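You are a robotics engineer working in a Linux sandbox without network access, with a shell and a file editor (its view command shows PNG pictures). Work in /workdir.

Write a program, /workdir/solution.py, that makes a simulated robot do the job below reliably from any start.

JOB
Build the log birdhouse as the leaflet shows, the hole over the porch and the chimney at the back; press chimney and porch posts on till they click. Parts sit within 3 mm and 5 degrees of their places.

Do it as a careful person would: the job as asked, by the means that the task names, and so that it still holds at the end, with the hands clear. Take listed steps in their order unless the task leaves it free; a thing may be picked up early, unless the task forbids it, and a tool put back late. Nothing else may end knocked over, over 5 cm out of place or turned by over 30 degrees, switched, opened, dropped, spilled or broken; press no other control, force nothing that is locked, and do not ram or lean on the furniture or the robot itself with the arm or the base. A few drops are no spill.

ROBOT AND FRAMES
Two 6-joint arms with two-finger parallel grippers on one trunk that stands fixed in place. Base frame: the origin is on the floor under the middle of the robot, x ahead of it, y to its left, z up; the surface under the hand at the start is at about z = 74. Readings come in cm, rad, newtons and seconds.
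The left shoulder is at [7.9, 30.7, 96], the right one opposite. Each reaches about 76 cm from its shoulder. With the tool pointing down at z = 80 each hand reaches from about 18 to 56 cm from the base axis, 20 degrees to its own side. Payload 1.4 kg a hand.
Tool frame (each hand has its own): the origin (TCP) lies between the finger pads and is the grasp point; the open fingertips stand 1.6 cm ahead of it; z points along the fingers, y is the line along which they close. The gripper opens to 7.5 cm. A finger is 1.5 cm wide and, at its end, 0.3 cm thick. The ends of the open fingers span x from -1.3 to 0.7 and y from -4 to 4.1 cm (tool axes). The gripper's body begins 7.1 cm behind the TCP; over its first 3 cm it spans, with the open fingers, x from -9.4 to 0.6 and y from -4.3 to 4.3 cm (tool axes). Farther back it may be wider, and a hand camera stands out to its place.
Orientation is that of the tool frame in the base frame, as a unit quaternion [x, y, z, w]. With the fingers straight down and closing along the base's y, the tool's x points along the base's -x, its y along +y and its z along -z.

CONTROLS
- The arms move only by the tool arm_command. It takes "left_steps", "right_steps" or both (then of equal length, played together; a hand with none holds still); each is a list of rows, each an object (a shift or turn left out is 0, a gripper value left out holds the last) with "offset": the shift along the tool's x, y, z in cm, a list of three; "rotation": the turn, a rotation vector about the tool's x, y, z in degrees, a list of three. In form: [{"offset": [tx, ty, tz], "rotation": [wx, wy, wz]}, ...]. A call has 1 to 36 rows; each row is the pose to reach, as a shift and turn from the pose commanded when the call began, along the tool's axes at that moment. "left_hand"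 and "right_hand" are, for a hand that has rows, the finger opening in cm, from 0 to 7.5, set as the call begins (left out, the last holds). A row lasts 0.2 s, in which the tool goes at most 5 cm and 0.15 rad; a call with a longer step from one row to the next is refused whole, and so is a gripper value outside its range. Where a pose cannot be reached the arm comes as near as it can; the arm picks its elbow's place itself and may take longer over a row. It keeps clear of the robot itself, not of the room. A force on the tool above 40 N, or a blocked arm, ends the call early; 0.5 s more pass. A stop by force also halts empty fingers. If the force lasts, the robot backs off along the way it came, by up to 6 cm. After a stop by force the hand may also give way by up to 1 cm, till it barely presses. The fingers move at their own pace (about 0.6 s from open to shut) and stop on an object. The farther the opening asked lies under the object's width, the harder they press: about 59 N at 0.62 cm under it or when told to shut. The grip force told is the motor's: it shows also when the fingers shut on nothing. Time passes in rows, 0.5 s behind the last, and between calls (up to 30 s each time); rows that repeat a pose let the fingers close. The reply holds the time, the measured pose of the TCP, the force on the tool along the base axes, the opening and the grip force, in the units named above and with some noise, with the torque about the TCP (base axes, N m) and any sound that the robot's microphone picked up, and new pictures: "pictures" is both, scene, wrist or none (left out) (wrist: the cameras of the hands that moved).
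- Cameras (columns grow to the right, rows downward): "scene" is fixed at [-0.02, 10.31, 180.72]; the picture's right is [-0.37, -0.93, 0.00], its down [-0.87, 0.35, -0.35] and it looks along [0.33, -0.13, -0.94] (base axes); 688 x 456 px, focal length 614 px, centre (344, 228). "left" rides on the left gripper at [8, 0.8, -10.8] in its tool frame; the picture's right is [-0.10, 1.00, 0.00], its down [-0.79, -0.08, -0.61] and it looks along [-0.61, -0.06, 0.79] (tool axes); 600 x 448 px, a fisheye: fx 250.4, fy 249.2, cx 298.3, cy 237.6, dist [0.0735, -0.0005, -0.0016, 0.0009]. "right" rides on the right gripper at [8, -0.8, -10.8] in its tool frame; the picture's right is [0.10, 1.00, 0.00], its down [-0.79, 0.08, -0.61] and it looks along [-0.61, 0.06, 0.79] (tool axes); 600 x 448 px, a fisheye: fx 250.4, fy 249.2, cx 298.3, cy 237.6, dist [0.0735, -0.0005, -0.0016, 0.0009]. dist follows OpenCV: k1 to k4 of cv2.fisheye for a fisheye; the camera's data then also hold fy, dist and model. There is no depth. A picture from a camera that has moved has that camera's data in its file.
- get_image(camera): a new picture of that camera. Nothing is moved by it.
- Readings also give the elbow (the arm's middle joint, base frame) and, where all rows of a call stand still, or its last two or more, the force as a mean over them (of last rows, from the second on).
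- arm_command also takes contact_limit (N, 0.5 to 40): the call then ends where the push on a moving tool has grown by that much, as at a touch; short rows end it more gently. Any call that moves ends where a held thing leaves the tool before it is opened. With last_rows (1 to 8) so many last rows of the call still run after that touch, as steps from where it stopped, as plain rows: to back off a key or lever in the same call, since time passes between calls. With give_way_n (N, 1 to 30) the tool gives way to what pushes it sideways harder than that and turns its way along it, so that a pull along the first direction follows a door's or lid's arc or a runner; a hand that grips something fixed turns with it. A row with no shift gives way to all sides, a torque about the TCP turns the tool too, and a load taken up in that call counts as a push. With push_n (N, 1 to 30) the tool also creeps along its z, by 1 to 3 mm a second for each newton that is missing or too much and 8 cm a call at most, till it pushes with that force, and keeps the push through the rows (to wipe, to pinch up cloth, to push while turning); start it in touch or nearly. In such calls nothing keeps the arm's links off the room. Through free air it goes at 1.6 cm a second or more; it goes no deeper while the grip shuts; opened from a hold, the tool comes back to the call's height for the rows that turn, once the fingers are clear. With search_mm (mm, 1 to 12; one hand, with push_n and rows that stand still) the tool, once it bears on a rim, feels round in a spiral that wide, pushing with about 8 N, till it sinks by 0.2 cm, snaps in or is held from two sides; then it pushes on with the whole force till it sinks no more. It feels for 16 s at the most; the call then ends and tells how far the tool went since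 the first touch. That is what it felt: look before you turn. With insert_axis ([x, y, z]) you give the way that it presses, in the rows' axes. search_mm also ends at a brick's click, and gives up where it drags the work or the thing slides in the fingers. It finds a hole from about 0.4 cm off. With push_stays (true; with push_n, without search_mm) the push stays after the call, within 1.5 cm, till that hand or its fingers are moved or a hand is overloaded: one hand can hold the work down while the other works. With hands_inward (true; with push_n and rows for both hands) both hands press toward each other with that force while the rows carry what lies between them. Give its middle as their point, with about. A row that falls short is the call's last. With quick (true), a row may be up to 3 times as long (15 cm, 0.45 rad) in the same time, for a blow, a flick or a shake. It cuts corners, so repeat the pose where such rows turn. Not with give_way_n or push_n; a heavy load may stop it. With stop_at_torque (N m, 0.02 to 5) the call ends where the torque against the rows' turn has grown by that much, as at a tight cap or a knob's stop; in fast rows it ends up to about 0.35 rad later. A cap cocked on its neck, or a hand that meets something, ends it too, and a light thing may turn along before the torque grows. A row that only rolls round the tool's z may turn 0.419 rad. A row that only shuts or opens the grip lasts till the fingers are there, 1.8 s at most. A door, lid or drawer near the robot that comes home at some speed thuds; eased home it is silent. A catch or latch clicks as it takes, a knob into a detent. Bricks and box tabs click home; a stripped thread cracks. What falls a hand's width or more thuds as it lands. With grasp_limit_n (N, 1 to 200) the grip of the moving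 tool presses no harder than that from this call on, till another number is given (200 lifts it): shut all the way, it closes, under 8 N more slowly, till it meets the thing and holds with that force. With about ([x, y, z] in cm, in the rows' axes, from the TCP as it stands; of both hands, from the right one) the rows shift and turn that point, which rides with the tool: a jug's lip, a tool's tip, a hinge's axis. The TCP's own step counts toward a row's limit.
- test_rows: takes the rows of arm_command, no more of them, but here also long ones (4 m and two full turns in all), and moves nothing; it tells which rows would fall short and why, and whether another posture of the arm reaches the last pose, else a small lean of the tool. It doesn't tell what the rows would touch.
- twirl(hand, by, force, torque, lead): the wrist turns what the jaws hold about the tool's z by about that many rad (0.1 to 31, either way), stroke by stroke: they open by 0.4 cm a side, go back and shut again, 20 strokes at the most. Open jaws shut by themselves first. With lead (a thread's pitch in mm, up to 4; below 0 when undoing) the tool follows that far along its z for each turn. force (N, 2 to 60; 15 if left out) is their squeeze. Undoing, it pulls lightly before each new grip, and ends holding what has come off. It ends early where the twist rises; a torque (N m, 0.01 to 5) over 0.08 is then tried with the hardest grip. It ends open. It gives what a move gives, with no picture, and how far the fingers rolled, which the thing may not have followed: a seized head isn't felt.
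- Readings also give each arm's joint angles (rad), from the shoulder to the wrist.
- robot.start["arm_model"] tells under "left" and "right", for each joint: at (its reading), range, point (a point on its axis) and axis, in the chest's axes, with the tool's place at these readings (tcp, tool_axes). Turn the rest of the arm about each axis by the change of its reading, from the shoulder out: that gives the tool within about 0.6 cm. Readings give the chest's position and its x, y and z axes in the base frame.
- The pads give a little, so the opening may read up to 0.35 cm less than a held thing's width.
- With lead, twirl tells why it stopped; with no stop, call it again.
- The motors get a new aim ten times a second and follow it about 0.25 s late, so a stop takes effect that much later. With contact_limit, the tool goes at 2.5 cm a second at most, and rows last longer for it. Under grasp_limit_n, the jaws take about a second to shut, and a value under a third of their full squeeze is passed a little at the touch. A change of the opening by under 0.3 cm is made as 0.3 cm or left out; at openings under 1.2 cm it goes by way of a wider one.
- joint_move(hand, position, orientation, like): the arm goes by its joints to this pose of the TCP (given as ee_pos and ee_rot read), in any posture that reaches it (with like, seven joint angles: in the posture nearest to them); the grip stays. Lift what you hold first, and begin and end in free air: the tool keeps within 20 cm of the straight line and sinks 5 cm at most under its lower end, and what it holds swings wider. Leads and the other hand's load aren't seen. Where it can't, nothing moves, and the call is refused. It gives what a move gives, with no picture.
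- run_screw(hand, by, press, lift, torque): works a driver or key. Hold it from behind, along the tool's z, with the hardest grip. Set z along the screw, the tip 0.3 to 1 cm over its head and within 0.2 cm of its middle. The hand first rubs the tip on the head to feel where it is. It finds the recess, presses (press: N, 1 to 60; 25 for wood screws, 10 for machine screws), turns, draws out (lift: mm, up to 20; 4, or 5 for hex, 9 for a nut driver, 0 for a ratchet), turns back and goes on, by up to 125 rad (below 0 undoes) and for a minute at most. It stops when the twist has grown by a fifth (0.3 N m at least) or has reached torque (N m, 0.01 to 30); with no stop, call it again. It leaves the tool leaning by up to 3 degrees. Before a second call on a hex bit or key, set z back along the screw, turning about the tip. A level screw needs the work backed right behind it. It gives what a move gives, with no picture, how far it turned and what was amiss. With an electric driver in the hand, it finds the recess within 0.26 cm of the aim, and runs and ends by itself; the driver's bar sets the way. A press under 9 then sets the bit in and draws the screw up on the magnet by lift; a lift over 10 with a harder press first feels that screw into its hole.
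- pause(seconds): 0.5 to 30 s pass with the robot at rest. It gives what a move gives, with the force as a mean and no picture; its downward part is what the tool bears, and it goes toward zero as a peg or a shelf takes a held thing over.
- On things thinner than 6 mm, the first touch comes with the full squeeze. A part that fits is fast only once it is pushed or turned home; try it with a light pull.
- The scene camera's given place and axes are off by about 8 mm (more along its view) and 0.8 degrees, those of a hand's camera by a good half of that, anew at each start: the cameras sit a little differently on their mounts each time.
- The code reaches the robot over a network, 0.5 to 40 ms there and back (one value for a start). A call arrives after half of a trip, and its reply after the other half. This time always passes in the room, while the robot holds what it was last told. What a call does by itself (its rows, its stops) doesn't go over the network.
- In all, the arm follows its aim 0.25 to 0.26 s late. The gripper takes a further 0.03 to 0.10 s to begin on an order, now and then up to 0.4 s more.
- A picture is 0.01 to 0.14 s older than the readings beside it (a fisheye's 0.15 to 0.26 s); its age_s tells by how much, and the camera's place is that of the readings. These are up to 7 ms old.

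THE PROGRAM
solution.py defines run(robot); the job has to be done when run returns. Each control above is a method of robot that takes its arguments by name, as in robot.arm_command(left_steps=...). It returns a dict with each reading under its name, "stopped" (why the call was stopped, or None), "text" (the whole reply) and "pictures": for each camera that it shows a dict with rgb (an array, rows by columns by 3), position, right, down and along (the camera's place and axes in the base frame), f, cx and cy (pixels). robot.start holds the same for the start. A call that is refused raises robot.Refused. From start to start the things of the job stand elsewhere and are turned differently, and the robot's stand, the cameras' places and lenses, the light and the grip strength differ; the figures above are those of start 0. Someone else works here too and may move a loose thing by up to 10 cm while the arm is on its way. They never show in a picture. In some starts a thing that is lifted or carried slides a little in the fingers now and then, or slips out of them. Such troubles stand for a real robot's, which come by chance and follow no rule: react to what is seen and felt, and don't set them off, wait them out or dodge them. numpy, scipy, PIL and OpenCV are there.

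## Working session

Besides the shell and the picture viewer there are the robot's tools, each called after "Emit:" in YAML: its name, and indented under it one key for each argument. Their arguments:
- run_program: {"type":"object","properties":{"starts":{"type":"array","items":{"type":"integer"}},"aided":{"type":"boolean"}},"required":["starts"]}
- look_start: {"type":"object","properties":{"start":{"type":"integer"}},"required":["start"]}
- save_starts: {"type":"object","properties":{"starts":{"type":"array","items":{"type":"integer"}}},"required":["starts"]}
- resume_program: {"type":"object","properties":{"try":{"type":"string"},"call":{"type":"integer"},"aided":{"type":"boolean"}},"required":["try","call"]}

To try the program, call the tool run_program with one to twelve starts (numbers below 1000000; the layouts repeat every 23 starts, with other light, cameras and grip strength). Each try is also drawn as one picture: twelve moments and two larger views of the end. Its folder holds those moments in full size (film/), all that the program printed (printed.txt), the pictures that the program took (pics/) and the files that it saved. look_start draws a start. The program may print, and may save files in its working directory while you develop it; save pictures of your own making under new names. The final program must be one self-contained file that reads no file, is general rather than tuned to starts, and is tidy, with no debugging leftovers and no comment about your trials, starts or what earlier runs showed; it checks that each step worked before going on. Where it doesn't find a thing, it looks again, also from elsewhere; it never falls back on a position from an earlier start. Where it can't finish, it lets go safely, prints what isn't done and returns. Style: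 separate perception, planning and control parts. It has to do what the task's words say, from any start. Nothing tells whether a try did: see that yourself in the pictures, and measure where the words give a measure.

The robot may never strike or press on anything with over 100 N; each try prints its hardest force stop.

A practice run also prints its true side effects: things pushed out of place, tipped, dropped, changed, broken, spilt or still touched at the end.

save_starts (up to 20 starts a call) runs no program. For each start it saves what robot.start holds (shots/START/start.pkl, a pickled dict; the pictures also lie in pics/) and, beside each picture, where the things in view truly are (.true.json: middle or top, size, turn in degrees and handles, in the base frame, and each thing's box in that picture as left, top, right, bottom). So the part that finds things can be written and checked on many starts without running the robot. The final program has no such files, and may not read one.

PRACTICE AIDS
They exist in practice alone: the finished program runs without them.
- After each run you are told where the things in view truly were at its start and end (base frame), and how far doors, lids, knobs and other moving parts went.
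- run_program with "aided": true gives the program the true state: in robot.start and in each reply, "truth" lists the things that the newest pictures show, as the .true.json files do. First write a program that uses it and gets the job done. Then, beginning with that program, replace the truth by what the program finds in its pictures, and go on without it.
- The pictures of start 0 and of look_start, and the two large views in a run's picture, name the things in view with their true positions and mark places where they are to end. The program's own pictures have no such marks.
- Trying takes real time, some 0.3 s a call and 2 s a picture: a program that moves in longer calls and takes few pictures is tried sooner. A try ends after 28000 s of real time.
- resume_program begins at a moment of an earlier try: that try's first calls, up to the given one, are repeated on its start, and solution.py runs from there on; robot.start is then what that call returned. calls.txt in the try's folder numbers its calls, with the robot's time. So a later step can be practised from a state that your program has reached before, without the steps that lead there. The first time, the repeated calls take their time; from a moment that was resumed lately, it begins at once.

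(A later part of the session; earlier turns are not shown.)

```bash
cd /workdir; sed -n 298,372p src/50_planning.py; cat src/20_kit.py; cat dev/hooks.py dev/drops.py; cat build
```

```text
            clear = Room(things + [thing]).free(apply(way, balls[:, :3]), balls[:, 3], 0.5)
            rows += list(which[clear.min(0)[:, 0] > margin])
    sides, indices = np.array(rows, int).reshape(-1, 2).T
    return indices, tools[sides, indices]


def travel_costs(model, tools, rise):
    """Reach costs that also rule out a wrist too near the robot's body."""
    costs, balls = reach_costs(model, tools, rise), Limb(model, 2.0).balls
    fine = np.isfinite(costs)
    if fine.any():
        large = balls[balls[:, 3] > 2.3]
        distances = ROBOT_BODY.distance(apply(tools[fine], large[:, :3]).reshape(-1, 3), 10)
        clear = (distances.reshape(-1, len(large)) - large[:, 3]).min(1)
        costs[fine] += np.where(clear > 1.5, np.maximum(4 - clear, 0), np.inf)
    return costs


def footprint(thing, spacing=1.5):
    """Points that cover the ground under a thing."""
    corners = apply(thing.pose, thing.shape.corners) * (1, 1, 0)
    outline = corners[ConvexHull(corners[:, :2]).vertices]
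    rim = np.vstack([np.linspace(a, b, int(norm(b - a) / spacing) + 1, endpoint=False)
                     for a, b in zip(outline, np.roll(outline, 1, axis=0))])
    rim = rim[np.unique((rim / 0.6).round(), axis=0, return_index=True)[1]]
    return np.vstack([rim] + [rim[::2] + share * (rim.mean(0) - rim[::2]) for share in (0.35, 0.7)])


class Spots:
    """The free places on the table for a part in one rest, and what it costs each arm and grip to get there."""

    def __init__(self, models, room, thing, rest, keep_off, grips):
        ground = room.ground
        places = itertools.product(np.arange(22, 70, 2.0), np.arange(-46, 51, 2.0), [TABLE])
        yaws = np.arange(0, np.pi if thing.kind in LOGS else 2 * np.pi, 22.5 * DEG)
        flats = pose(turn(Z, yaws)[:, None], np.array(list(places))).reshape(-1, 4, 4)
        points = apply(flats, footprint(thing.at(rest)))
        field = np.minimum(ground.field([*room.without(thing).things, *room.ghosts, *keep_off]), ground.foreign)
        free = ground.lookup(np.minimum(field, ground.inside + (0 if thing.kind is POST else 1)), points).min(1)
        chosen = np.flatnonzero(free > 1.3)
        chosen = np.random.default_rng(len(chosen)).permutation(chosen)[:700]
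        self.things = [thing.at(flat @ rest) for flat in flats[chosen]]
        self.crowding = 0.6 * np.maximum(3 - free[chosen], 0)
        indices, tools = clear_grips(models[0], [], thing.at(raised(rest, TABLE)), 0.0, grips)
        tools = flats[chosen] @ raised(tools, -TABLE)[:, None]
        self.costs = {}
        for model in models:
            for index, costs in zip(indices, travel_costs(model, tools, HOVER)):
                self.costs[model, index] = np.minimum(costs, self.costs.get((model, index), np.inf))
        self.grip_costs = grips.costs

    def cheapest(self, ends):
        """For each spot, the least cost of a move between it and one of the ends: costs keyed like holds."""
        options = [self.costs[key] + self.grip_costs[key[1]] + cost for key, cost in ends.items() if key in self.costs]
        return np.min(options + [np.full(len(self.things), np.inf)], axis=0) + self.crowding


REGRIP = 3.0                    # cost of setting a part down and taking it again


def plan_stopover(models, room, thing, takes, gives, keep_off=(), rest=None):
    """The first move of the cheapest way to the gives by way of the table; without gives, just out of the way."""
    rest = rest_of(thing) if rest is None else rest
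    spots, others = Spots(models, room, thing, rest, keep_off, GRIPS[thing.kind]), room.without(thing)
    if not spots.things:
        return None
    if gives:
        last = spots.cheapest({key: hold.cost for key, hold in gives.items()}) + REGRIP
        onward = np.minimum(last, spots.cheapest({key: (c + last).min() for key, c in spots.costs.items()}) + REGRIP)
    else:
        last, onward = None, 0.03 * norm(np.array([spot.middle for spot in spots.things]) - thing.middle)
    total, moves = spots.cheapest({key: hold.cost for key, hold in takes.items()}) + onward, []
    poses = np.array([spot.pose for spot in spots.things])
    for _ in range(25):
        best = total.argmin()
# =============================================================================
# The kit: the parts' shapes, and their places as the leaflet shows them
# =============================================================================

TABLE = 74.0
PLATE = 1.6                     # thickness of the floor
HOUSE_Y = 2.4                   # middle of the walls on the floor; the porch is toward -y
DOWEL_X, DOWEL_Y, DOWEL_TOP = 5.5, 4.2, 10.8
NOTCH, LOG_END = 1.1, 1.2       # half the length of a log's notch, and the length of the end beyond it
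RIDGE, CHIMNEY_Y = 9.74, 3.88    # on the roof: top of the ridge beam, and the place of its peg
PORCH_PEGS = [(side * 5.04, -7.78) for side in (1, -1)]
WARM, GREEN, BRIGHT, RED, SOLID = range(5)
HALF_TURN = spin(Z, np.pi)


def log_pieces(axis, half_length, hole, lowest=-1.0):
    """A notched log along an axis; a sill is one cut off at its middle."""
    def cut(profile):
        return [(u, max(v, lowest)) for u, v in profile]
    body = cut([(s * u, t * v) for s in (1, -1) for t in (1, -1) for u, v in ((1, 0.65), (0.57, 1))])
    waist = cut([(s, t * 0.5) for s in (1, -1) for t in (1, -1)])
    pieces = [prism(body, axis, NOTCH - hole, hole - NOTCH)]
    for end in (1, -1):
        pieces += [prism(waist, axis, end * (hole - NOTCH), end * (hole + NOTCH)),
                   prism(body, axis, end * (hole + NOTCH), end * half_length)]
    return pieces


def log_shape(half_length, hole):
    notches = list(itertools.product((hole, -hole), (1, -1)))
    rims = [((x, 0, up * 0.5), (0, 0, up), 0.38) for x, up in notches]
    creases = [((x + side * NOTCH, -1, up * 0.5), (x + side * NOTCH, 1, up * 0.5), (0, 0, up), (-side, 0, 0))
               for x, up in notches for side in (1, -1)]
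    return Shape(log_pieces(X, half_length, hole), rims, creases)


def floor_shape():
    pieces = [block(-8.47, 8.47, -9.57, 9.57, 0.04, PLATE - 0.09)]
    for x in (DOWEL_X, -DOWEL_X):
        pieces += [p + (x, HOUSE_Y, PLATE) for p in log_pieces(Y, 6.5, DOWEL_Y, lowest=-0.14)]
        pieces += [turned([(0.3, PLATE + 0.4), (0.3, 10.48), (0.18, DOWEL_TOP - 0.08)], (x, HOUSE_Y + y))
                   for y in (DOWEL_Y, -DOWEL_Y)]
    pieces += [turned([(0.32, PLATE - 0.2), (0.32, PLATE + 0.72), (0.24, PLATE + 0.88)], peg) for peg in PORCH_PEGS]
    return Shape(pieces)


def gable_shape(entrance):
    rims = [((0, side * 0.8, 2.8), (0, side, 0), 1.39) for side in (1, -1) if entrance]
    return Shape([prism([(-7.8, 0), (7.8, 0), (7.8, 0.8), (0, 7.33), (-7.8, 0.8)], Y, -0.8, 0.8)], rims)


def roof_shape():
    """Two shingled slabs, the ridge beam with the chimney's peg, and the keel below it."""
    sine, cosine, pieces = np.sin(40 * DEG), np.cos(40 * DEG), []
    for side in (1, -1):
        eave, up, out = np.array([(side * 9.234, 0), (-side * cosine, sine), (side * sine, cosine)])
        profiles = [[eave, eave + 0.55 * out, (0, 7.75), (0, 7.75 + 0.55 / cosine)]]
        for foot in (eave + 0.55 * out + (0.1 + 2.806 * row) * up for row in range(4)):
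            head = foot + 2.806 * up
            profiles.append([foot - 0.05 * out, foot + 0.24 * out, head + 0.01 * out, head - 0.05 * out])
        pieces += [prism(profile, Y, -7.61, 7.61) for profile in profiles]
    keel = [(side * y, z) for side in (1, -1) for y, z in ((3.27, 7.75), (3.27, 6.3), (2.78, 5.4))]
    pieces += [block(-0.885, 0.885, -7.68, 7.68, 7.8, RIDGE), prism(keel, X, -0.4, 0.4),
               turned([(0.32, RIDGE - 0.1), (0.32, 10.85), (0.22, 11.0)], (0, CHIMNEY_Y))]

    def clarity(point, along):
        if abs(along[Y]) < 0.9 or point[Z] < 1.2:
            return 1.0
        return 0.3 if point[Z] > 7.5 else 0.0

    return Shape(pieces, clarity=clarity)


def chimney_shape():
    pieces = [block(-1.105, 1.105, -1.105, 1.105, 0, 3.28), block(-1.24, 1.24, -1.24, 1.24, 3.28, 3.69)]
    return Shape(pieces, [((0, 0, 0), (0, 0, -1), 0.41)], step=0.15)


BRICK_FACE, BRICK_ROW = 1.145, 0.566
MORTAR_LINES = np.array(  # points on the chimney's +x face, each with a stretch of its joint
    [((BRICK_FACE, y, row * BRICK_ROW), (0, 0.2, 0)) for row in range(1, 6) for y in np.linspace(-0.8, 0.8, 9)]
    + [((BRICK_FACE, side * BRICK_FACE / 2, (row + share) * BRICK_ROW), (0, 0, 0.2))
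       for row in range(6) for side in (-1, 0, 1) for share in (0.35, 0.65)])


def post_shape():
    knob = [(0.75 * np.sin(angle), 4.23 - 0.62 * np.cos(angle)) for angle in np.array([35, 70, 110, 145, 168]) * DEG]
    pieces = [turned([(0.8, 0), (0.8, 3.35), (0.37, 3.68)], sides=16), turned(knob, sides=16)]
    return Shape(pieces, [((0, 0, 0), (0, 0, -1), 0.4)], step=0.15)


class Kind:
    """One sort of part.

    Rests are groups of poses on the table that look alike from afar; the kit is laid out in the first.
    """

    def __init__(self, name, count, shape, colour, rests, symmetries=(np.eye(4),), outline=None):
        self.name, self.count, self.shape, self.colour, self.rests = name, count, shape, colour, rests
        self.symmetries = np.array(symmetries)
        self.hull = Shape([shape.corners if outline is None else outline], step=0.6)


def quarter_turns(rest, count=4):
    return [spin(Z, k * 2 * np.pi / count) @ rest for k in range(count)]


def lying(shape, height, tilt=0.0):
    """A small upright part laid on its side, its z along the table's x."""
    return shift(z=height) @ spin(Y, np.pi / 2 - tilt) @ pose(p=-shape.middle)


LONG_SHAPE, SHORT_SHAPE, FLOOR_SHAPE = log_shape(7.8, DOWEL_X), log_shape(6.5, DOWEL_Y), floor_shape()
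CHIMNEY_SHAPE, POST_SHAPE = chimney_shape(), post_shape()
LOG_RESTS = [[shift(z=1)],  # on its notches; on its side or a chamfer
             [shift(z=z) @ spin(X, roll * DEG) for z, roll in ((1, 90), (1.14, 39), (1.14, -39))]]
LYING_FLAT = shift(0, -3.6, 0.8) @ spin(X, -np.pi / 2)      # a gable that has fallen over
GABLE_RESTS = [[pose()], [LYING_FLAT], [HALF_TURN @ LYING_FLAT]]
LOG_FLIPS = [np.eye(4)] + [spin(axis, np.pi) for axis in (X, Y, Z)]
FLOOR = Kind("floor", 1, FLOOR_SHAPE, WARM, [quarter_turns(pose())], outline=FLOOR_SHAPE.pieces[0])
LONG_PLAIN = Kind("long plain log", 6, LONG_SHAPE, WARM, LOG_RESTS, LOG_FLIPS)
LONG_GREEN = Kind("long green log", 2, LONG_SHAPE, GREEN, LOG_RESTS, LOG_FLIPS)
SHORT_PLAIN = Kind("short plain log", 4, SHORT_SHAPE, WARM, LOG_RESTS, LOG_FLIPS)
SHORT_GREEN = Kind("short green log", 2, SHORT_SHAPE, GREEN, LOG_RESTS, LOG_FLIPS)
FRONT_GABLE = Kind("gable with a hole", 1, gable_shape(True), WARM, GABLE_RESTS, quarter_turns(pose(), 2))
BACK_GABLE = Kind("plain gable", 1, gable_shape(False), WARM, GABLE_RESTS, quarter_turns(pose(), 2))
ROOF = Kind("roof", 1, roof_shape(), WARM, [[pose(), spin(Z, np.pi / 2)]])
CHIMNEY = Kind("chimney", 1, CHIMNEY_SHAPE, RED, [[lying(CHIMNEY_SHAPE, 1.18, 2.4 * DEG)], [pose()]],
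               quarter_turns(pose()))
POST = Kind("porch post", 2, POST_SHAPE, BRIGHT, [quarter_turns(lying(POST_SHAPE, 0.8), 2), [pose()]],
            quarter_turns(pose(), 12))
LOGS, GABLES, STUBS = [LONG_PLAIN, LONG_GREEN, SHORT_PLAIN, SHORT_GREEN], [FRONT_GABLE, BACK_GABLE], [CHIMNEY, POST]
PARTS = LOGS + GABLES + [ROOF] + STUBS


class Seat:
    """A part's place in the floor's frame, and how far above it the part first meets the house.

    The bearer is the seat of the part whose peg it goes on, if that is not the floor.
    The leeway is how far aside a part may seem to be in a picture and still be on its dowels or peg.
    """

    def __init__(self, kind, where, entry, clicks=False, bearer=None):
        self.kind, self.pose, self.entry, self.clicks, self.bearer = kind, where, entry, clicks, bearer
        self.leeway = 1.0 if clicks else 0.45 if kind in LOGS else 0.3

    def on(self, floor_pose):
        return Thing(self.kind, floor_pose @ self.pose)


def course(kind, height):
    """The seats of two logs that lie opposite each other."""
    if kind.shape is LONG_SHAPE:
        places = [shift(0, HOUSE_Y + side * DOWEL_Y, height) for side in (1, -1)]
    else:
        places = [shift(side * DOWEL_X, HOUSE_Y, height) @ spin(Z, np.pi / 2) for side in (1, -1)]
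    return [Seat(kind, place, DOWEL_TOP + 0.5 - height) for place in places]


WALL_TOP = PLATE + 8
ROOF_SEAT = Seat(ROOF, shift(0, HOUSE_Y, WALL_TOP - 0.42), 2.35)
LEAFLET = [course(kind, PLATE + 1 + layer) for layer, kind in enumerate(
    (LONG_PLAIN, SHORT_PLAIN, LONG_PLAIN, SHORT_GREEN, LONG_GREEN, SHORT_PLAIN, LONG_PLAIN))]
LEAFLET += [[Seat(kind, shift(0, HOUSE_Y + y, WALL_TOP), DOWEL_TOP - WALL_TOP)
             for kind, y in ((BACK_GABLE, DOWEL_Y), (FRONT_GABLE, -DOWEL_Y))],
            [ROOF_SEAT],
            [Seat(CHIMNEY, ROOF_SEAT.pose @ shift(0, CHIMNEY_Y, RIDGE), 1.26, clicks=True, bearer=ROOF_SEAT)],
            [Seat(POST, shift(x, y, PLATE), 0.9, clicks=True) for x, y in PORCH_PEGS]]
SEATS = list(itertools.chain(*LEAFLET))


class Thing:
    """A part and where it is.

    A propped one has fallen partly on something else. Support and merit tell how sure a find in pictures is.
    """

    def __init__(self, kind, where, propped=False):
        self.kind, self.shape, self.pose, self.propped = kind, kind.shape, where, propped
        self.support = self.merit = 0.0

    @property
    def middle(self):
        return apply(self.pose, self.shape.middle)

    def at(self, where, propped=False):
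        return Thing(self.kind, where, propped)




# ---------------- development hooks (not part of the final program) ----------------
import pickle, time, traceback, os, sys
np.set_printoptions(precision=2, suppress=True, linewidth=200)
_LOG = open('log.txt', 'w'); _S = dict(calls=0, t=0.0, views=0, truth={})
def _log(*a): print(f"[{_S['calls']} {_S['t']:.0f}s]", *a, file=_LOG, flush=True)
_SHARED = {k.name: k for k in PARTS + [FLOOR]}; _SHARED.update({k.name + '.shape': k.shape for k in PARTS + [FLOOR]}); _SHARED.update({f'seat{i}': s for i, s in enumerate(SEATS)})
class _P(pickle.Pickler):
    def persistent_id(self, o):
        if isinstance(o, _Robot): return 'robot'
        if isinstance(o, (Kind, Shape, Seat)): return next((n for n, v in _SHARED.items() if v is o), None)
class _U(pickle.Unpickler):
    def find_class(self, m, n): return globals()[n] if n in globals() and not m.startswith('numpy') else super().find_class(m, n)
    def persistent_load(self, n): return _S.get('robot') if n == 'robot' else _SHARED[n]
def _dump(o, name):
    import types; m = sys.modules.setdefault(__name__, types.ModuleType(__name__)); m.__dict__.update({k: v for k, v in globals().items() if isinstance(v, type)})
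    with open(name, 'wb') as f: _P(f).dump(o)
class _Robot:
    def __init__(self, r): self.r, self.start, self.Refused = r, r.start, r.Refused
    def __getattr__(self, name):
        def call(**k):
            _S['calls'] += 1
            out = getattr(self.r, name)(**k); _S['t'] = out.get('t', _S['t'])
            if name == 'get_image' and out.get('truth'): _S['truth'] = out['truth']; pickle.dump(out['truth'], open(f"t{_S['calls']:04d}.pkl", 'wb'))
            if name == 'arm_command':
                side = 'left' if 'left_steps' in k else 'right'
                extra = [l for l in out['text'].split('\n') if not l.startswith(('left_', 'right_', 'left joints', 'right joints', 't:', 'chest', 'time'))]
                if _S.get('pressing'): _log('     F', out[side + '_ft_force'], read_pose(out, side)[:3, 3])
                opts = {a: b for a, b in k.items() if not a.endswith('_steps')}
                if out['stopped'] or opts or extra: _log('   cmd', side, len(k[side + '_steps']), opts, 'w', out[side + '_width'], 'F', out[side + '_ft_force'], out['stopped'] or '', ' | '.join(extra)[:400])
            if name == 'test_rows' and 'fall short' in out['text']: _log('   TEST', out['text'][:500].replace('\n', ' '), len(list(k.values())[0]))
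            return out
        return call
def _wrap(cls, name, before=None, after=None):
    f = getattr(cls, name)
    def g(self, *a, **k):
        if before: before(self, *a, **k)
        r = f(self, *a, **k)
        if after: after(self, r, *a, **k)
        return r
    setattr(cls, name, g)
def _wrapf(name, after):
    f = globals()[name]
    def g(*a, **k):
        t = time.process_time(); r = f(*a, **k); after(r, time.process_time() - t, *a, **k); return r
    globals()[name] = g
def _tw(A, B): return np.r_[B[:3, 3] - A[:3, 3], Rotation.from_matrix(B[:3, :3] @ A[:3, :3].T).as_rotvec() / DEG]
def _look(arm, v):
    _S['views'] += 1; b = _S.get('b'); s = {k: x for k, x in v.__dict__.items() if k not in ('_tones', '_colours', 'rgb', 'open')}
    _dump(dict(view=s, held=arm.held, house=b.house, loose=b.loose), f"v{_S['calls']:04d}.pkl"); _log('   look', arm.side, v.tool[:3, 3])
_wrap(Arm, 'look', after=_look)
def _moved(arm, r, tool, *a, **k):
    if not _S.get('in'): _log('     glide miss', _tw(tool, arm.tool), 'F', arm.reply[arm.side + '_ft_force'])
_wrap(Arm, 'glide', after=_moved)
def _s0(arm, *a): _S['in'] = _S['calls']
def _s1(arm, r, tool, *a): n = _S['calls'] - _S.pop('in'); _log('     settle', n, _tw(tool, arm.tool))
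_wrap(Arm, 'settle', _s0, _s1)
_wrapf('sight_part', lambda f, t, v, th, o: sys._getframe(2).f_code.co_name in ('see_loose', 'set_down', 'has_gone') and _log(f'   part {th.kind.name} sup {f.support:.2f}/{f.count}', _tw(th.pose, f.pose), f'{t:.1f}s'))
_bm = BrickMatch.__init__
def _brick(self, views, th, o):
    _bm(self, views, th, o)
    if sys._getframe(1).f_code.co_name == 'see_loose': _log(f'   part chimney joint {len(views)} sup {self.support:.2f}', _tw(th.pose, self.pose))
BrickMatch.__init__ = _brick
_wrapf('sight_held', lambda f, t, v, h: _log(f'   held sup {f.support:.2f}/{f.count}', to_twist(inverse(v.tool) @ f.pose @ inverse(h.pose)) * np.r_[1, 1, 1, [1 / DEG] * 3], f'{t:.1f}s'))
_wrapf('sight_house', lambda f, t, v, h, *a: _log(f'   house sup {f.support:.2f}/{f.count}', _tw(h[0].pose, f.pose), f'{t:.1f}s')) if 'sight_house' in globals() else 0
_wrapf('find_parts', lambda r, t, v, w, k, *g: _log('  find', ['PROPPED' for x in r[0] if x.propped] or '', len(v), 'views', {k.name: n for k, n in w.items()} if len(w) < 4 else len(w), 'found', len(r[0]), 'doubt', [(x.kind.name, x.middle[:2].round().tolist(), round(float(x.support), 2)) for x in r[1][:3]], f'{t:.1f}s'))
_wrapf('choose_site', lambda r, t, m, room, h, s, *a: _log('  site', h[0].pose[:2, 3], round(heading(h[0].pose) / DEG), '->', r and (r[0][:2, 3], round(heading(r[0]) / DEG), [x.kind.name for x in r[1]]), f'{t:.1f}s'))
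def _hold(h): return f"{h.model.side} {h.thing.middle[:2].round(1)} up {h.thing.pose[2, 2]:.1f} pitch {np.degrees(np.arcsin(-h.tool[2, 0])):.0f} w{h.width:.1f}/{h.opening:.1f} c{h.cost:.1f}"
_wrap(Builder, 'pick', lambda b, t, h: _log(' pick', t.kind.name, _hold(h)))
_wrap(Builder, 'set_down', lambda b, a, h: _log(' set_down', _hold(h)))
_wrap(Builder, 'insert', lambda b, a, s, h: _log(' insert', SEATS.index(s), _hold(h)))
_wrap(Builder, 'look_at', lambda b, p, *a, **k: _log(' look_at', p, a))
_wrap(Builder, 'slide_floor', lambda b, s: _log(' slide'))
def _misfit(r, t, *a):
    fr = sys._getframe(2)
    if fr.f_code.co_name == 'inspect_seat':
        s, f, b = (fr.f_locals[k] for k in ('seat', 'fit', 'self')); _log(f'   SEAT {SEATS.index(s)} sup {f.support:.2f}/{f.count}', np.array([]), _tw(s.on(b.floor.pose).pose, f.pose))
    _log('   misfit', np.array(r))
_wrapf('misfit', _misfit)
_wrap(Arm, 'press_down', lambda a, p, f: _log('   press', f, a.tool[:3, 3]), lambda a, r, p, f: _log('   pressed', a.clicked, a.tool[:3, 3]))
_wrap(Arm, 'sway_down', after=lambda a, r, t, *x: _log('     sway', x, _tw(t, a.tool), 'F', a.reply[a.side + '_ft_force']))
_wrap(Builder, 'line_up', lambda b, a, s, p, t, n: n and _log('   probe', n))
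def _ckpt(b):
    _log('STEP', 20 - len(b.todo)); b.ground and _dump((b, _S['calls']), f"ck{_S['calls']:04d}.pkl")
_wrap(Builder, 'step', _ckpt)
_init = Trouble.__init__
def _trouble(self, *a): Exception.__init__(self, *a); _log('TROUBLE', type(self).__name__, *a)
Trouble.__init__ = _trouble
_binit = Builder.__init__
def _builder(self, robot):
    if RESUME:
        b, _S['calls'] = _U(open(RESUME, 'rb')).load(); self.__dict__.update(b.__dict__); _fresh(self)
    else: _binit(self, robot)
    _S['b'] = self
Builder.__init__ = _builder
Thing.propped = False
def _fresh(b):
    if not hasattr(b.ground, 'stray_area'): b.ground.stray_area = (b.ground.inside > -14) & (b.ground.foreign > 0.6)
    for a in b.arms.values(): a.__dict__.setdefault('clicked', False)
    for k, v in dict(confirmed=[], vain_searches=0, surveys=0, tries=Counter(), too_high=[], house_seen=False, stuck=[], postponed=False, ghosts=[], survey_due=False).items(): b.__dict__.setdefault(k, v)
DROP, DROP_KINDS = 0.0, PARTS
_wrap(Builder, 'pick', after=lambda b, r, t, h: _S.update(fresh=True))
_play = Arm.play
def _dropping(arm, commands, opening=None):
    rng = _S.setdefault('rng', np.random.default_rng(int(abs(arm.robot.start['left_ee_pos'][0] * 100)) + _S['calls']))
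    if arm.held and len(commands) > 10 and _S.pop('fresh', False) and arm.held.kind in DROP_KINDS and rng.random() < DROP:
        k = int(rng.integers(4, 8)); _play(arm, commands[:k - 1]); _play(arm, commands[k - 1:k + 1], arm.opening + 1.0); _play(arm, commands[k:k + 1] * 2, 0)
        arm.relax(); raise Trouble(f'PRACTICE DROP of {arm.held.kind.name} at {arm.tool[:3, 3]}')
    return _play(arm, commands, opening)
Arm.play = _dropping
_wrap(Builder, 'recover', lambda b, t: isinstance(t, Trouble) or (_log('TROUBLE BUG', ''.join(traceback.format_exception(t))), print('BUG')))
_run = run
def run(robot):
    _S['robot'] = _Robot(robot)
    try: _run(_S['robot'])
    except Exception:
        _log(traceback.format_exc()); print(traceback.format_exc()[-300:])
    b = _S['b']; _log('END todo', len(b.todo)); print('todo', len(b.todo), 'calls', _S['calls'], 'cpu', round(time.process_time()))
DROP = 0.3
#!/bin/bash
cd /workdir
cat src/[0-9]*.py > solution.py
if [ "$1" = dev ]; then
  if [ -n "$2" ] && [ "$2" != - ]; then echo "RESUME='/workdir/runs/$2'" >> solution.py; else echo "RESUME=None" >> solution.py; fi
  cat dev/hooks.py >> solution.py
  [ -n "$3" ] && cat dev/$3.py >> solution.py
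fi
./py -c "import ast;ast.parse(open('/workdir/solution.py').read())" && wc -l solution.py
```

```bash
cd /workdir; cat dev/lib.py dev/replay.py; sed -n 505,575p src/40_perception.py; sed -n 770,805p src/40_perception.py; cat /tmp/e.py
```

```text
import glob,os,pickle,sys,time
for _f in sorted(glob.glob('/workdir/src/[0-9]*.py')): exec(compile(open(_f).read(),_f,'exec'),globals())
np.set_printoptions(precision=2,suppress=True,linewidth=170)
def draw(view,things,sc=2,col=(255,0,255),crop=None):
    im=cv2.resize(view.rgb[...,::-1],None,fx=sc,fy=sc,interpolation=cv2.INTER_CUBIC)
    for t in things:
        e=Edges.of(view,[t],[o for o in things if o is not t])
        for u in view.project(apply(t.pose,e.points)): cv2.circle(im,tuple(int(round(x*16)) for x in (u+.5)*sc-.5),10,col,-1,cv2.LINE_AA,4)
    return im
def zoom(view,P,half,things=(),n=380,gamma=1):
    z=unit(P-view.eye); x=unit(np.cross(z,[0,0,1])); y=np.cross(z,x); d=norm(P-view.eye)
    g=(np.arange(n)+.5)/n*2*half-half; W=P+g[None,:,None]*x+g[:,None,None]*y; im=sample(np.ascontiguousarray(view.rgb[...,::-1]),view.project(W),cv2.INTER_CUBIC)
    if gamma!=1: im=((im/255.)**gamma*255).astype(np.uint8)
    for t in things:
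        e=Edges.of(view,[t],[o for o in things if o is not t]); Q=apply(t.pose,e.points)-view.eye; Q=Q*(d/(Q@z))[:,None]
        for u in (np.c_[Q@x,Q@y]+half)/(2*half)*n-.5: cv2.circle(im,tuple(int(round(a*16)) for a in u),11,(255,0,255),-1,cv2.LINE_AA,4)
    return im
def grid(ims,cols,out='/tmp/m1.png',scale=1):
    ims=list(ims)+[np.zeros_like(ims[0])]*(-len(ims)%cols); M=np.vstack([np.hstack(ims[i:i+cols]) for i in range(0,len(ims),cols)])
    cv2.imwrite(out,M if scale==1 else cv2.resize(M,None,fx=scale,fy=scale,interpolation=cv2.INTER_AREA))
def yaw_of(M): return np.degrees(np.arctan2(M[1,0],M[0,0]))
def topview(things,bg=None,sc=4,extra=(),text=''):
    lo=np.array([12,-64]); im=np.full((68*sc,124*sc,3),60,np.uint8) if bg is None else cv2.resize(bg,(124*sc,68*sc))[::-1,::-1].copy()
    def px(P): return np.c_[(60-P[:,1])*sc,(80-P[:,0])*sc].round().astype(np.int32)
    for t,f in [(t,1) for t in things]+[(t,0) for t in extra]:
        c={GREEN:(80,200,80),BRIGHT:(255,255,255)}.get(t.kind.colour,(80,80,220) if t.kind is CHIMNEY else (120,180,230))
        h=cv2.convexHull(px(apply(t.pose,t.shape.corners)))
        cv2.fillConvexPoly(im,h,c) if f else cv2.polylines(im,[h],True,(255,0,255),1)
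        if t.kind is FLOOR:
            for u in px(apply(t.pose,np.array([(*p,0) for p in PORCH_PEGS]))): cv2.circle(im,tuple(int(x) for x in u),3,(0,0,0) if f else (255,0,255),-1)
    cv2.putText(im,text,(3,68*sc-5),0,.5,(0,255,255),1)
    return im
RUNS={int(r.split('start')[1]):r for r in ['010_start%d'%k for k in(0,1,2,3,5,10,13,20)]+['011_start%d'%k for k in(4,6,7,8,9,11,12,14)]}
_SHARED = {k.name: k for k in PARTS + [FLOOR]}; _SHARED.update({k.name + '.shape': k.shape for k in PARTS + [FLOOR]}); _SHARED.update({f'seat{i}': s for i, s in enumerate(SEATS)})
class _U(pickle.Unpickler):
    def find_class(self, m, n): return globals()[n] if n in globals() and not m.startswith('numpy') else super().find_class(m, n)
    def persistent_load(self, n): return None if n == 'robot' else _SHARED[n]
Thing.propped=False
def loadp(p): return _U(open('/workdir/runs/'+p,'rb')).load()
def vlist(run): return sorted(int(os.path.basename(f)[1:5]) for f in glob.glob(f'/workdir/runs/{run}/v[0-9]*.pkl'))
def loadv(run,n):
    d=loadp(f'{run}/v{n:04d}.pkl'); vs=vlist(run); pics=sorted(glob.glob(f'/workdir/runs/{run}/pics/*_left.png')+glob.glob(f'/workdir/runs/{run}/pics/*_right.png'),key=lambda f:int(os.path.basename(f).split('_')[0]))
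    v=View.__new__(View); v.__dict__.update(d['view']); f=pics[len(pics)-len(vs)+vs.index(n)]; assert v.model.side in f
    v.rgb=np.ascontiguousarray(cv2.imread(f)[...,::-1]); v.open=v._open_pixels()
    return v,d['held'],d['house'],d['loose']
def drawfit(fit,sc=2,extra=()):
    e=fit.edges[0]; view=e.view
    im=cv2.resize(view.rgb[...,::-1],None,fx=sc,fy=sc,interpolation=cv2.INTER_CUBIC)
    for f in (fit,*extra):
        e=f.edges[0]; e.search(f.relative(e),2); a=e.agreement(f.relative(e))
        for u,g in zip(view.project(apply(f.pose,e.points)),a): cv2.circle(im,tuple(int(round(x*16)) for x in (u+.5)*sc-.5),16,(255,255,0) if g>.5 else (255,0,255),-1,cv2.LINE_AA,4)
    return im
def renew(house):
    f=house[0].at(level(house[0])); return [f]+[s.on(f.pose) for s in SEATS[:len(house)-1]]
# rebuild views and the first bearings of a final-build run from its pictures
from lib import *
import json
def pic(run,name):
    d=json.load(open(f'/workdir/runs/{run}/pics/{name}.json')); d['rgb']=np.ascontiguousarray(cv2.imread(f'/workdir/runs/{run}/pics/{name}.png')[...,::-1]); return d
def names(run,a,b): return [n for n in sorted((os.path.basename(f)[:-4] for f in glob.glob(f'/workdir/runs/{run}/pics/*t.png')),key=lambda n:int(n.split('_')[0])) if a<=int(n.split('_')[0])<=b]
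def view_of(models,run,name,opening=7.5):
    side=name.split('_')[1]; m=models[SIDES.index(side)]; p=pic(run,name); r=camera_pose(p)@inverse(m.given_mount)
    return View(m,{side+'_width':opening,side+'_ee_pos':r[:3,3],side+'_ee_rot':Rotation.from_matrix(r[:3,:3]).as_quat()},p)
def bearings(run,last):
    start=pickle.load(open(f'/workdir/shots/{run.split("start")[1]}/start.pkl','rb')); models=[ArmModel(start,s) for s in SIDES]; ns=names(run,1,last); info=[]
    for m in models:
        n=next(n for n in ns if m.side in n); info.append(measure_mount(m,[View(m,start,start['pictures'][m.side]),view_of(models,run,n,2.5)]))
    views=[view_of(models,run,n) for n in ns[2:]]
    floor=Calibration(models,info).run(views)
    found,doubt=find_parts(views,Counter(s.kind for s in SEATS),[floor])
    return models,floor,found,Ground(views,[floor]+found)
def overlap(a, b):
    """Whether two things would take up the same room."""
    probes = [apply(inverse(q.pose) @ p.pose, (p.kind.hull.points + p.kind.hull.points.mean(0)) / 2)
              for p, q in ((a, b), (b, a))]
    return min(b.kind.hull.distance(probes[0], 1).min(), a.kind.hull.distance(probes[1], 1).min()) < 0


def touching(thing, others, margin):
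    points = apply(thing.pose, thing.shape.points)
    return any(other.shape.distance(apply(inverse(other.pose), points), margin + 1).min() < margin for other in others)


def find_parts(views, wanted, known, ground=None):
    """Finds loose parts on the table, large ones first; wanted counts them by kind.

    If the ground is known, the parts have strayed and may lie in any way.
    Returns the sure finds, and the doubtful ones in the order in which they deserve a closer look.
    """
    chart, found, doubtful, sought = Map(views, known), [], [], Counter(wanted)
    sought[BACK_GABLE] += sought.pop(FRONT_GABLE, 0)

    def missing(kind):
        return sum(thing.kind is kind for thing in found) < sought[kind]

    def is_free(thing):
        return not any(overlap(thing, other) for other in found + list(known))

    for thing in known:
        chart.erase(thing)
    for kind, rests in [(kind, rests) for kind in sorted(+sought, key=lambda k: -k.shape.radius)
                        for rests in (kind.rests[::-1] if ground and kind in GABLES else kind.rests[:1])]:
        candidates = chart.candidates(kind, rests[0], ground is None or ground.stray_area)
        for score, where in itertools.islice(candidates, sought[kind] + 8):
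            if score < (0.12 if kind in STUBS else 0.2) or not missing(kind):
                break
            guesses, others = [Thing(kind, where @ rest) for rest in rests], found + list(known)
            thing = {CHIMNEY: confirm_chimney, POST: confirm_post}.get(kind, confirm)(views, guesses, others)
            if ground and thing.support < 0.88 and kind not in STUBS:
                thing = confirm_fallen(views, thing, where, others)
            if ground and thing.support < 0.88 and not seen_near(views, thing, others):
                thing.support = min(thing.support, 0.65)
            thing.merit = thing.support + 0.5 * score
            if thing.support > 0.8 and score > 0.5 and is_free(thing):
                found.append(thing)
                chart.erase(thing)
            else:
                doubtful.append(thing)
    doubtful.sort(key=lambda thing: -thing.merit)
    for thing in doubtful:
        if thing.support > 0.66 and missing(thing.kind) and is_free(thing):
            found.append(thing)
    doubtful = [thing for thing in doubtful if missing(thing.kind) and is_free(thing)]
    sure = [thing for thing in found if settle_details(views, thing, wanted, found + list(known))]
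    sure = [thing for thing in sure if sum(other.kind is thing.kind for other in sure) <= wanted[thing.kind]]
    return sure, [thing for thing in found if thing not in sure] + doubtful


def likely_places(ground, doubtful, wanted, known):
    """Where to look for parts that are wanted: at doubtful finds, and at unexplained patches of about their size."""
    areas = [np.prod(np.sort(kind.shape.high - kind.shape.low)[1:]) for kind in wanted]
    patches = [place for area, place in ground.blobs if 0.25 * min(areas) < area < 3 * max(areas)]
    places = [(2 * thing.support, thing.middle) for thing in doubtful if thing.support > 0.38]
    places += [(1.0, place) for place in patches]
    middles = np.array([thing.middle for thing in known])
    places.sort(key=lambda lead: norm(middles - lead[1]).min() / 25 - lead[0])
    return [place for _, place in places if abs(place[Y]) < 58 and place[X] < 76]


def settle_details(views, thing, wanted, others):
    """Tells which gable it is and which way round the roof stands; False if the views leave that open."""
    others = [other for other in others if other is not thing]
        flat = level(thing) @ inverse(rest_of(thing))
        rests = sorted((min(rest @ thing.kind.symmetries, key=lambda r: gap(flat @ r, thing.pose)[1])
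                        for rest in itertools.chain(*LOG_RESTS)), key=lambda r: gap(flat @ r, thing.pose)[1])
        for rest, aside in itertools.product(rests, (0.0, 0.8, -0.8)):
            other = fit(thing.at(flat @ shift(y=aside) @ rest)) if best.support < 0.8 else best
            best = other if other.support > best.support + 0.04 else best
    if thing.kind is not POST or thing.pose[Z, Z] > 0.7:
        return best
    for angle in np.array([18, -18, 35, -35]) * DEG if best.support < 0.7 else ():
        best = max(best, fit(turned_about_middle(thing, angle)), key=lambda f: f.support)
    if end_on(view.eye, thing.at(best.pose)):
        return best
    return max(best, fit(turned_about_middle(thing.at(best.pose), np.pi)), key=lambda f: f.support)


def sight_held(view, held):
    """Fits the part in the hand; unless it is plainly where it was, also as if it had slid."""
    pads, body = view.tool @ shift(z=0.8), [held.at(view.tool @ held.pose)]
    best = Fit([view], body, (), IN_HAND, MEDIUM, pads, restarts=24, enough=0.88)
    if best.support < 0.76:
        slid = Fit([view], body, (), SLID, (20, 14) + COARSE, pads, restarts=60)
        slid = Fit([view], [held.at(slid.pose)], (), IN_HAND, MEDIUM, pads, restarts=24, enough=0.88)
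        best = slid if slid.support > best.support + 0.03 + 7 / (best.count + 1) else best
    if held.kind is CHIMNEY:
        fits = [Fit([view], [held.at(start)], (), SLID * (0.6, 1.4, 0.8, 2, 0.8, 3), (4,) + FINE, pads, restarts=12,
                    enough=0.7, finder=Mortar) for start in (best.pose, body[0].pose)]
        return max((fit for fit in fits if fit.support > 0.55), key=lambda fit: fit.support, default=best)
    return best


def sight_offered(view, part):
    """Fits the part that the other hand holds up."""
    return Fit([view], [part], (), FREE, (20, 14) + COARSE, pose(p=part.middle), restarts=36)


def sight_house(view, house, others):
import sys
def sub(f,a,b,n=1):
    p='/workdir/'+f; s=open(p).read(); assert s.count(a)==n,(f,a[:60],s.count(a)); open(p,'w').write(s.replace(a,b))
def between(f,a,b,new):
    p='/workdir/'+f; s=open(p).read(); i=s.index(a); j=s.index(b,i); open(p,'w').write(s[:i]+new+s[j:])
G,K,R,P,L,C,J,H=['src/10_geometry.py','src/20_kit.py','src/30_robot.py','src/40_perception.py','src/50_planning.py','src/60_control.py','src/70_job.py','dev/hooks.py']
```

Emit:
save_starts:
  starts: [102]

```text
shots/102: start.pkl, pics/000_scene.true.json, pics/000_right.true.json, pics/000_left.true.json
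```

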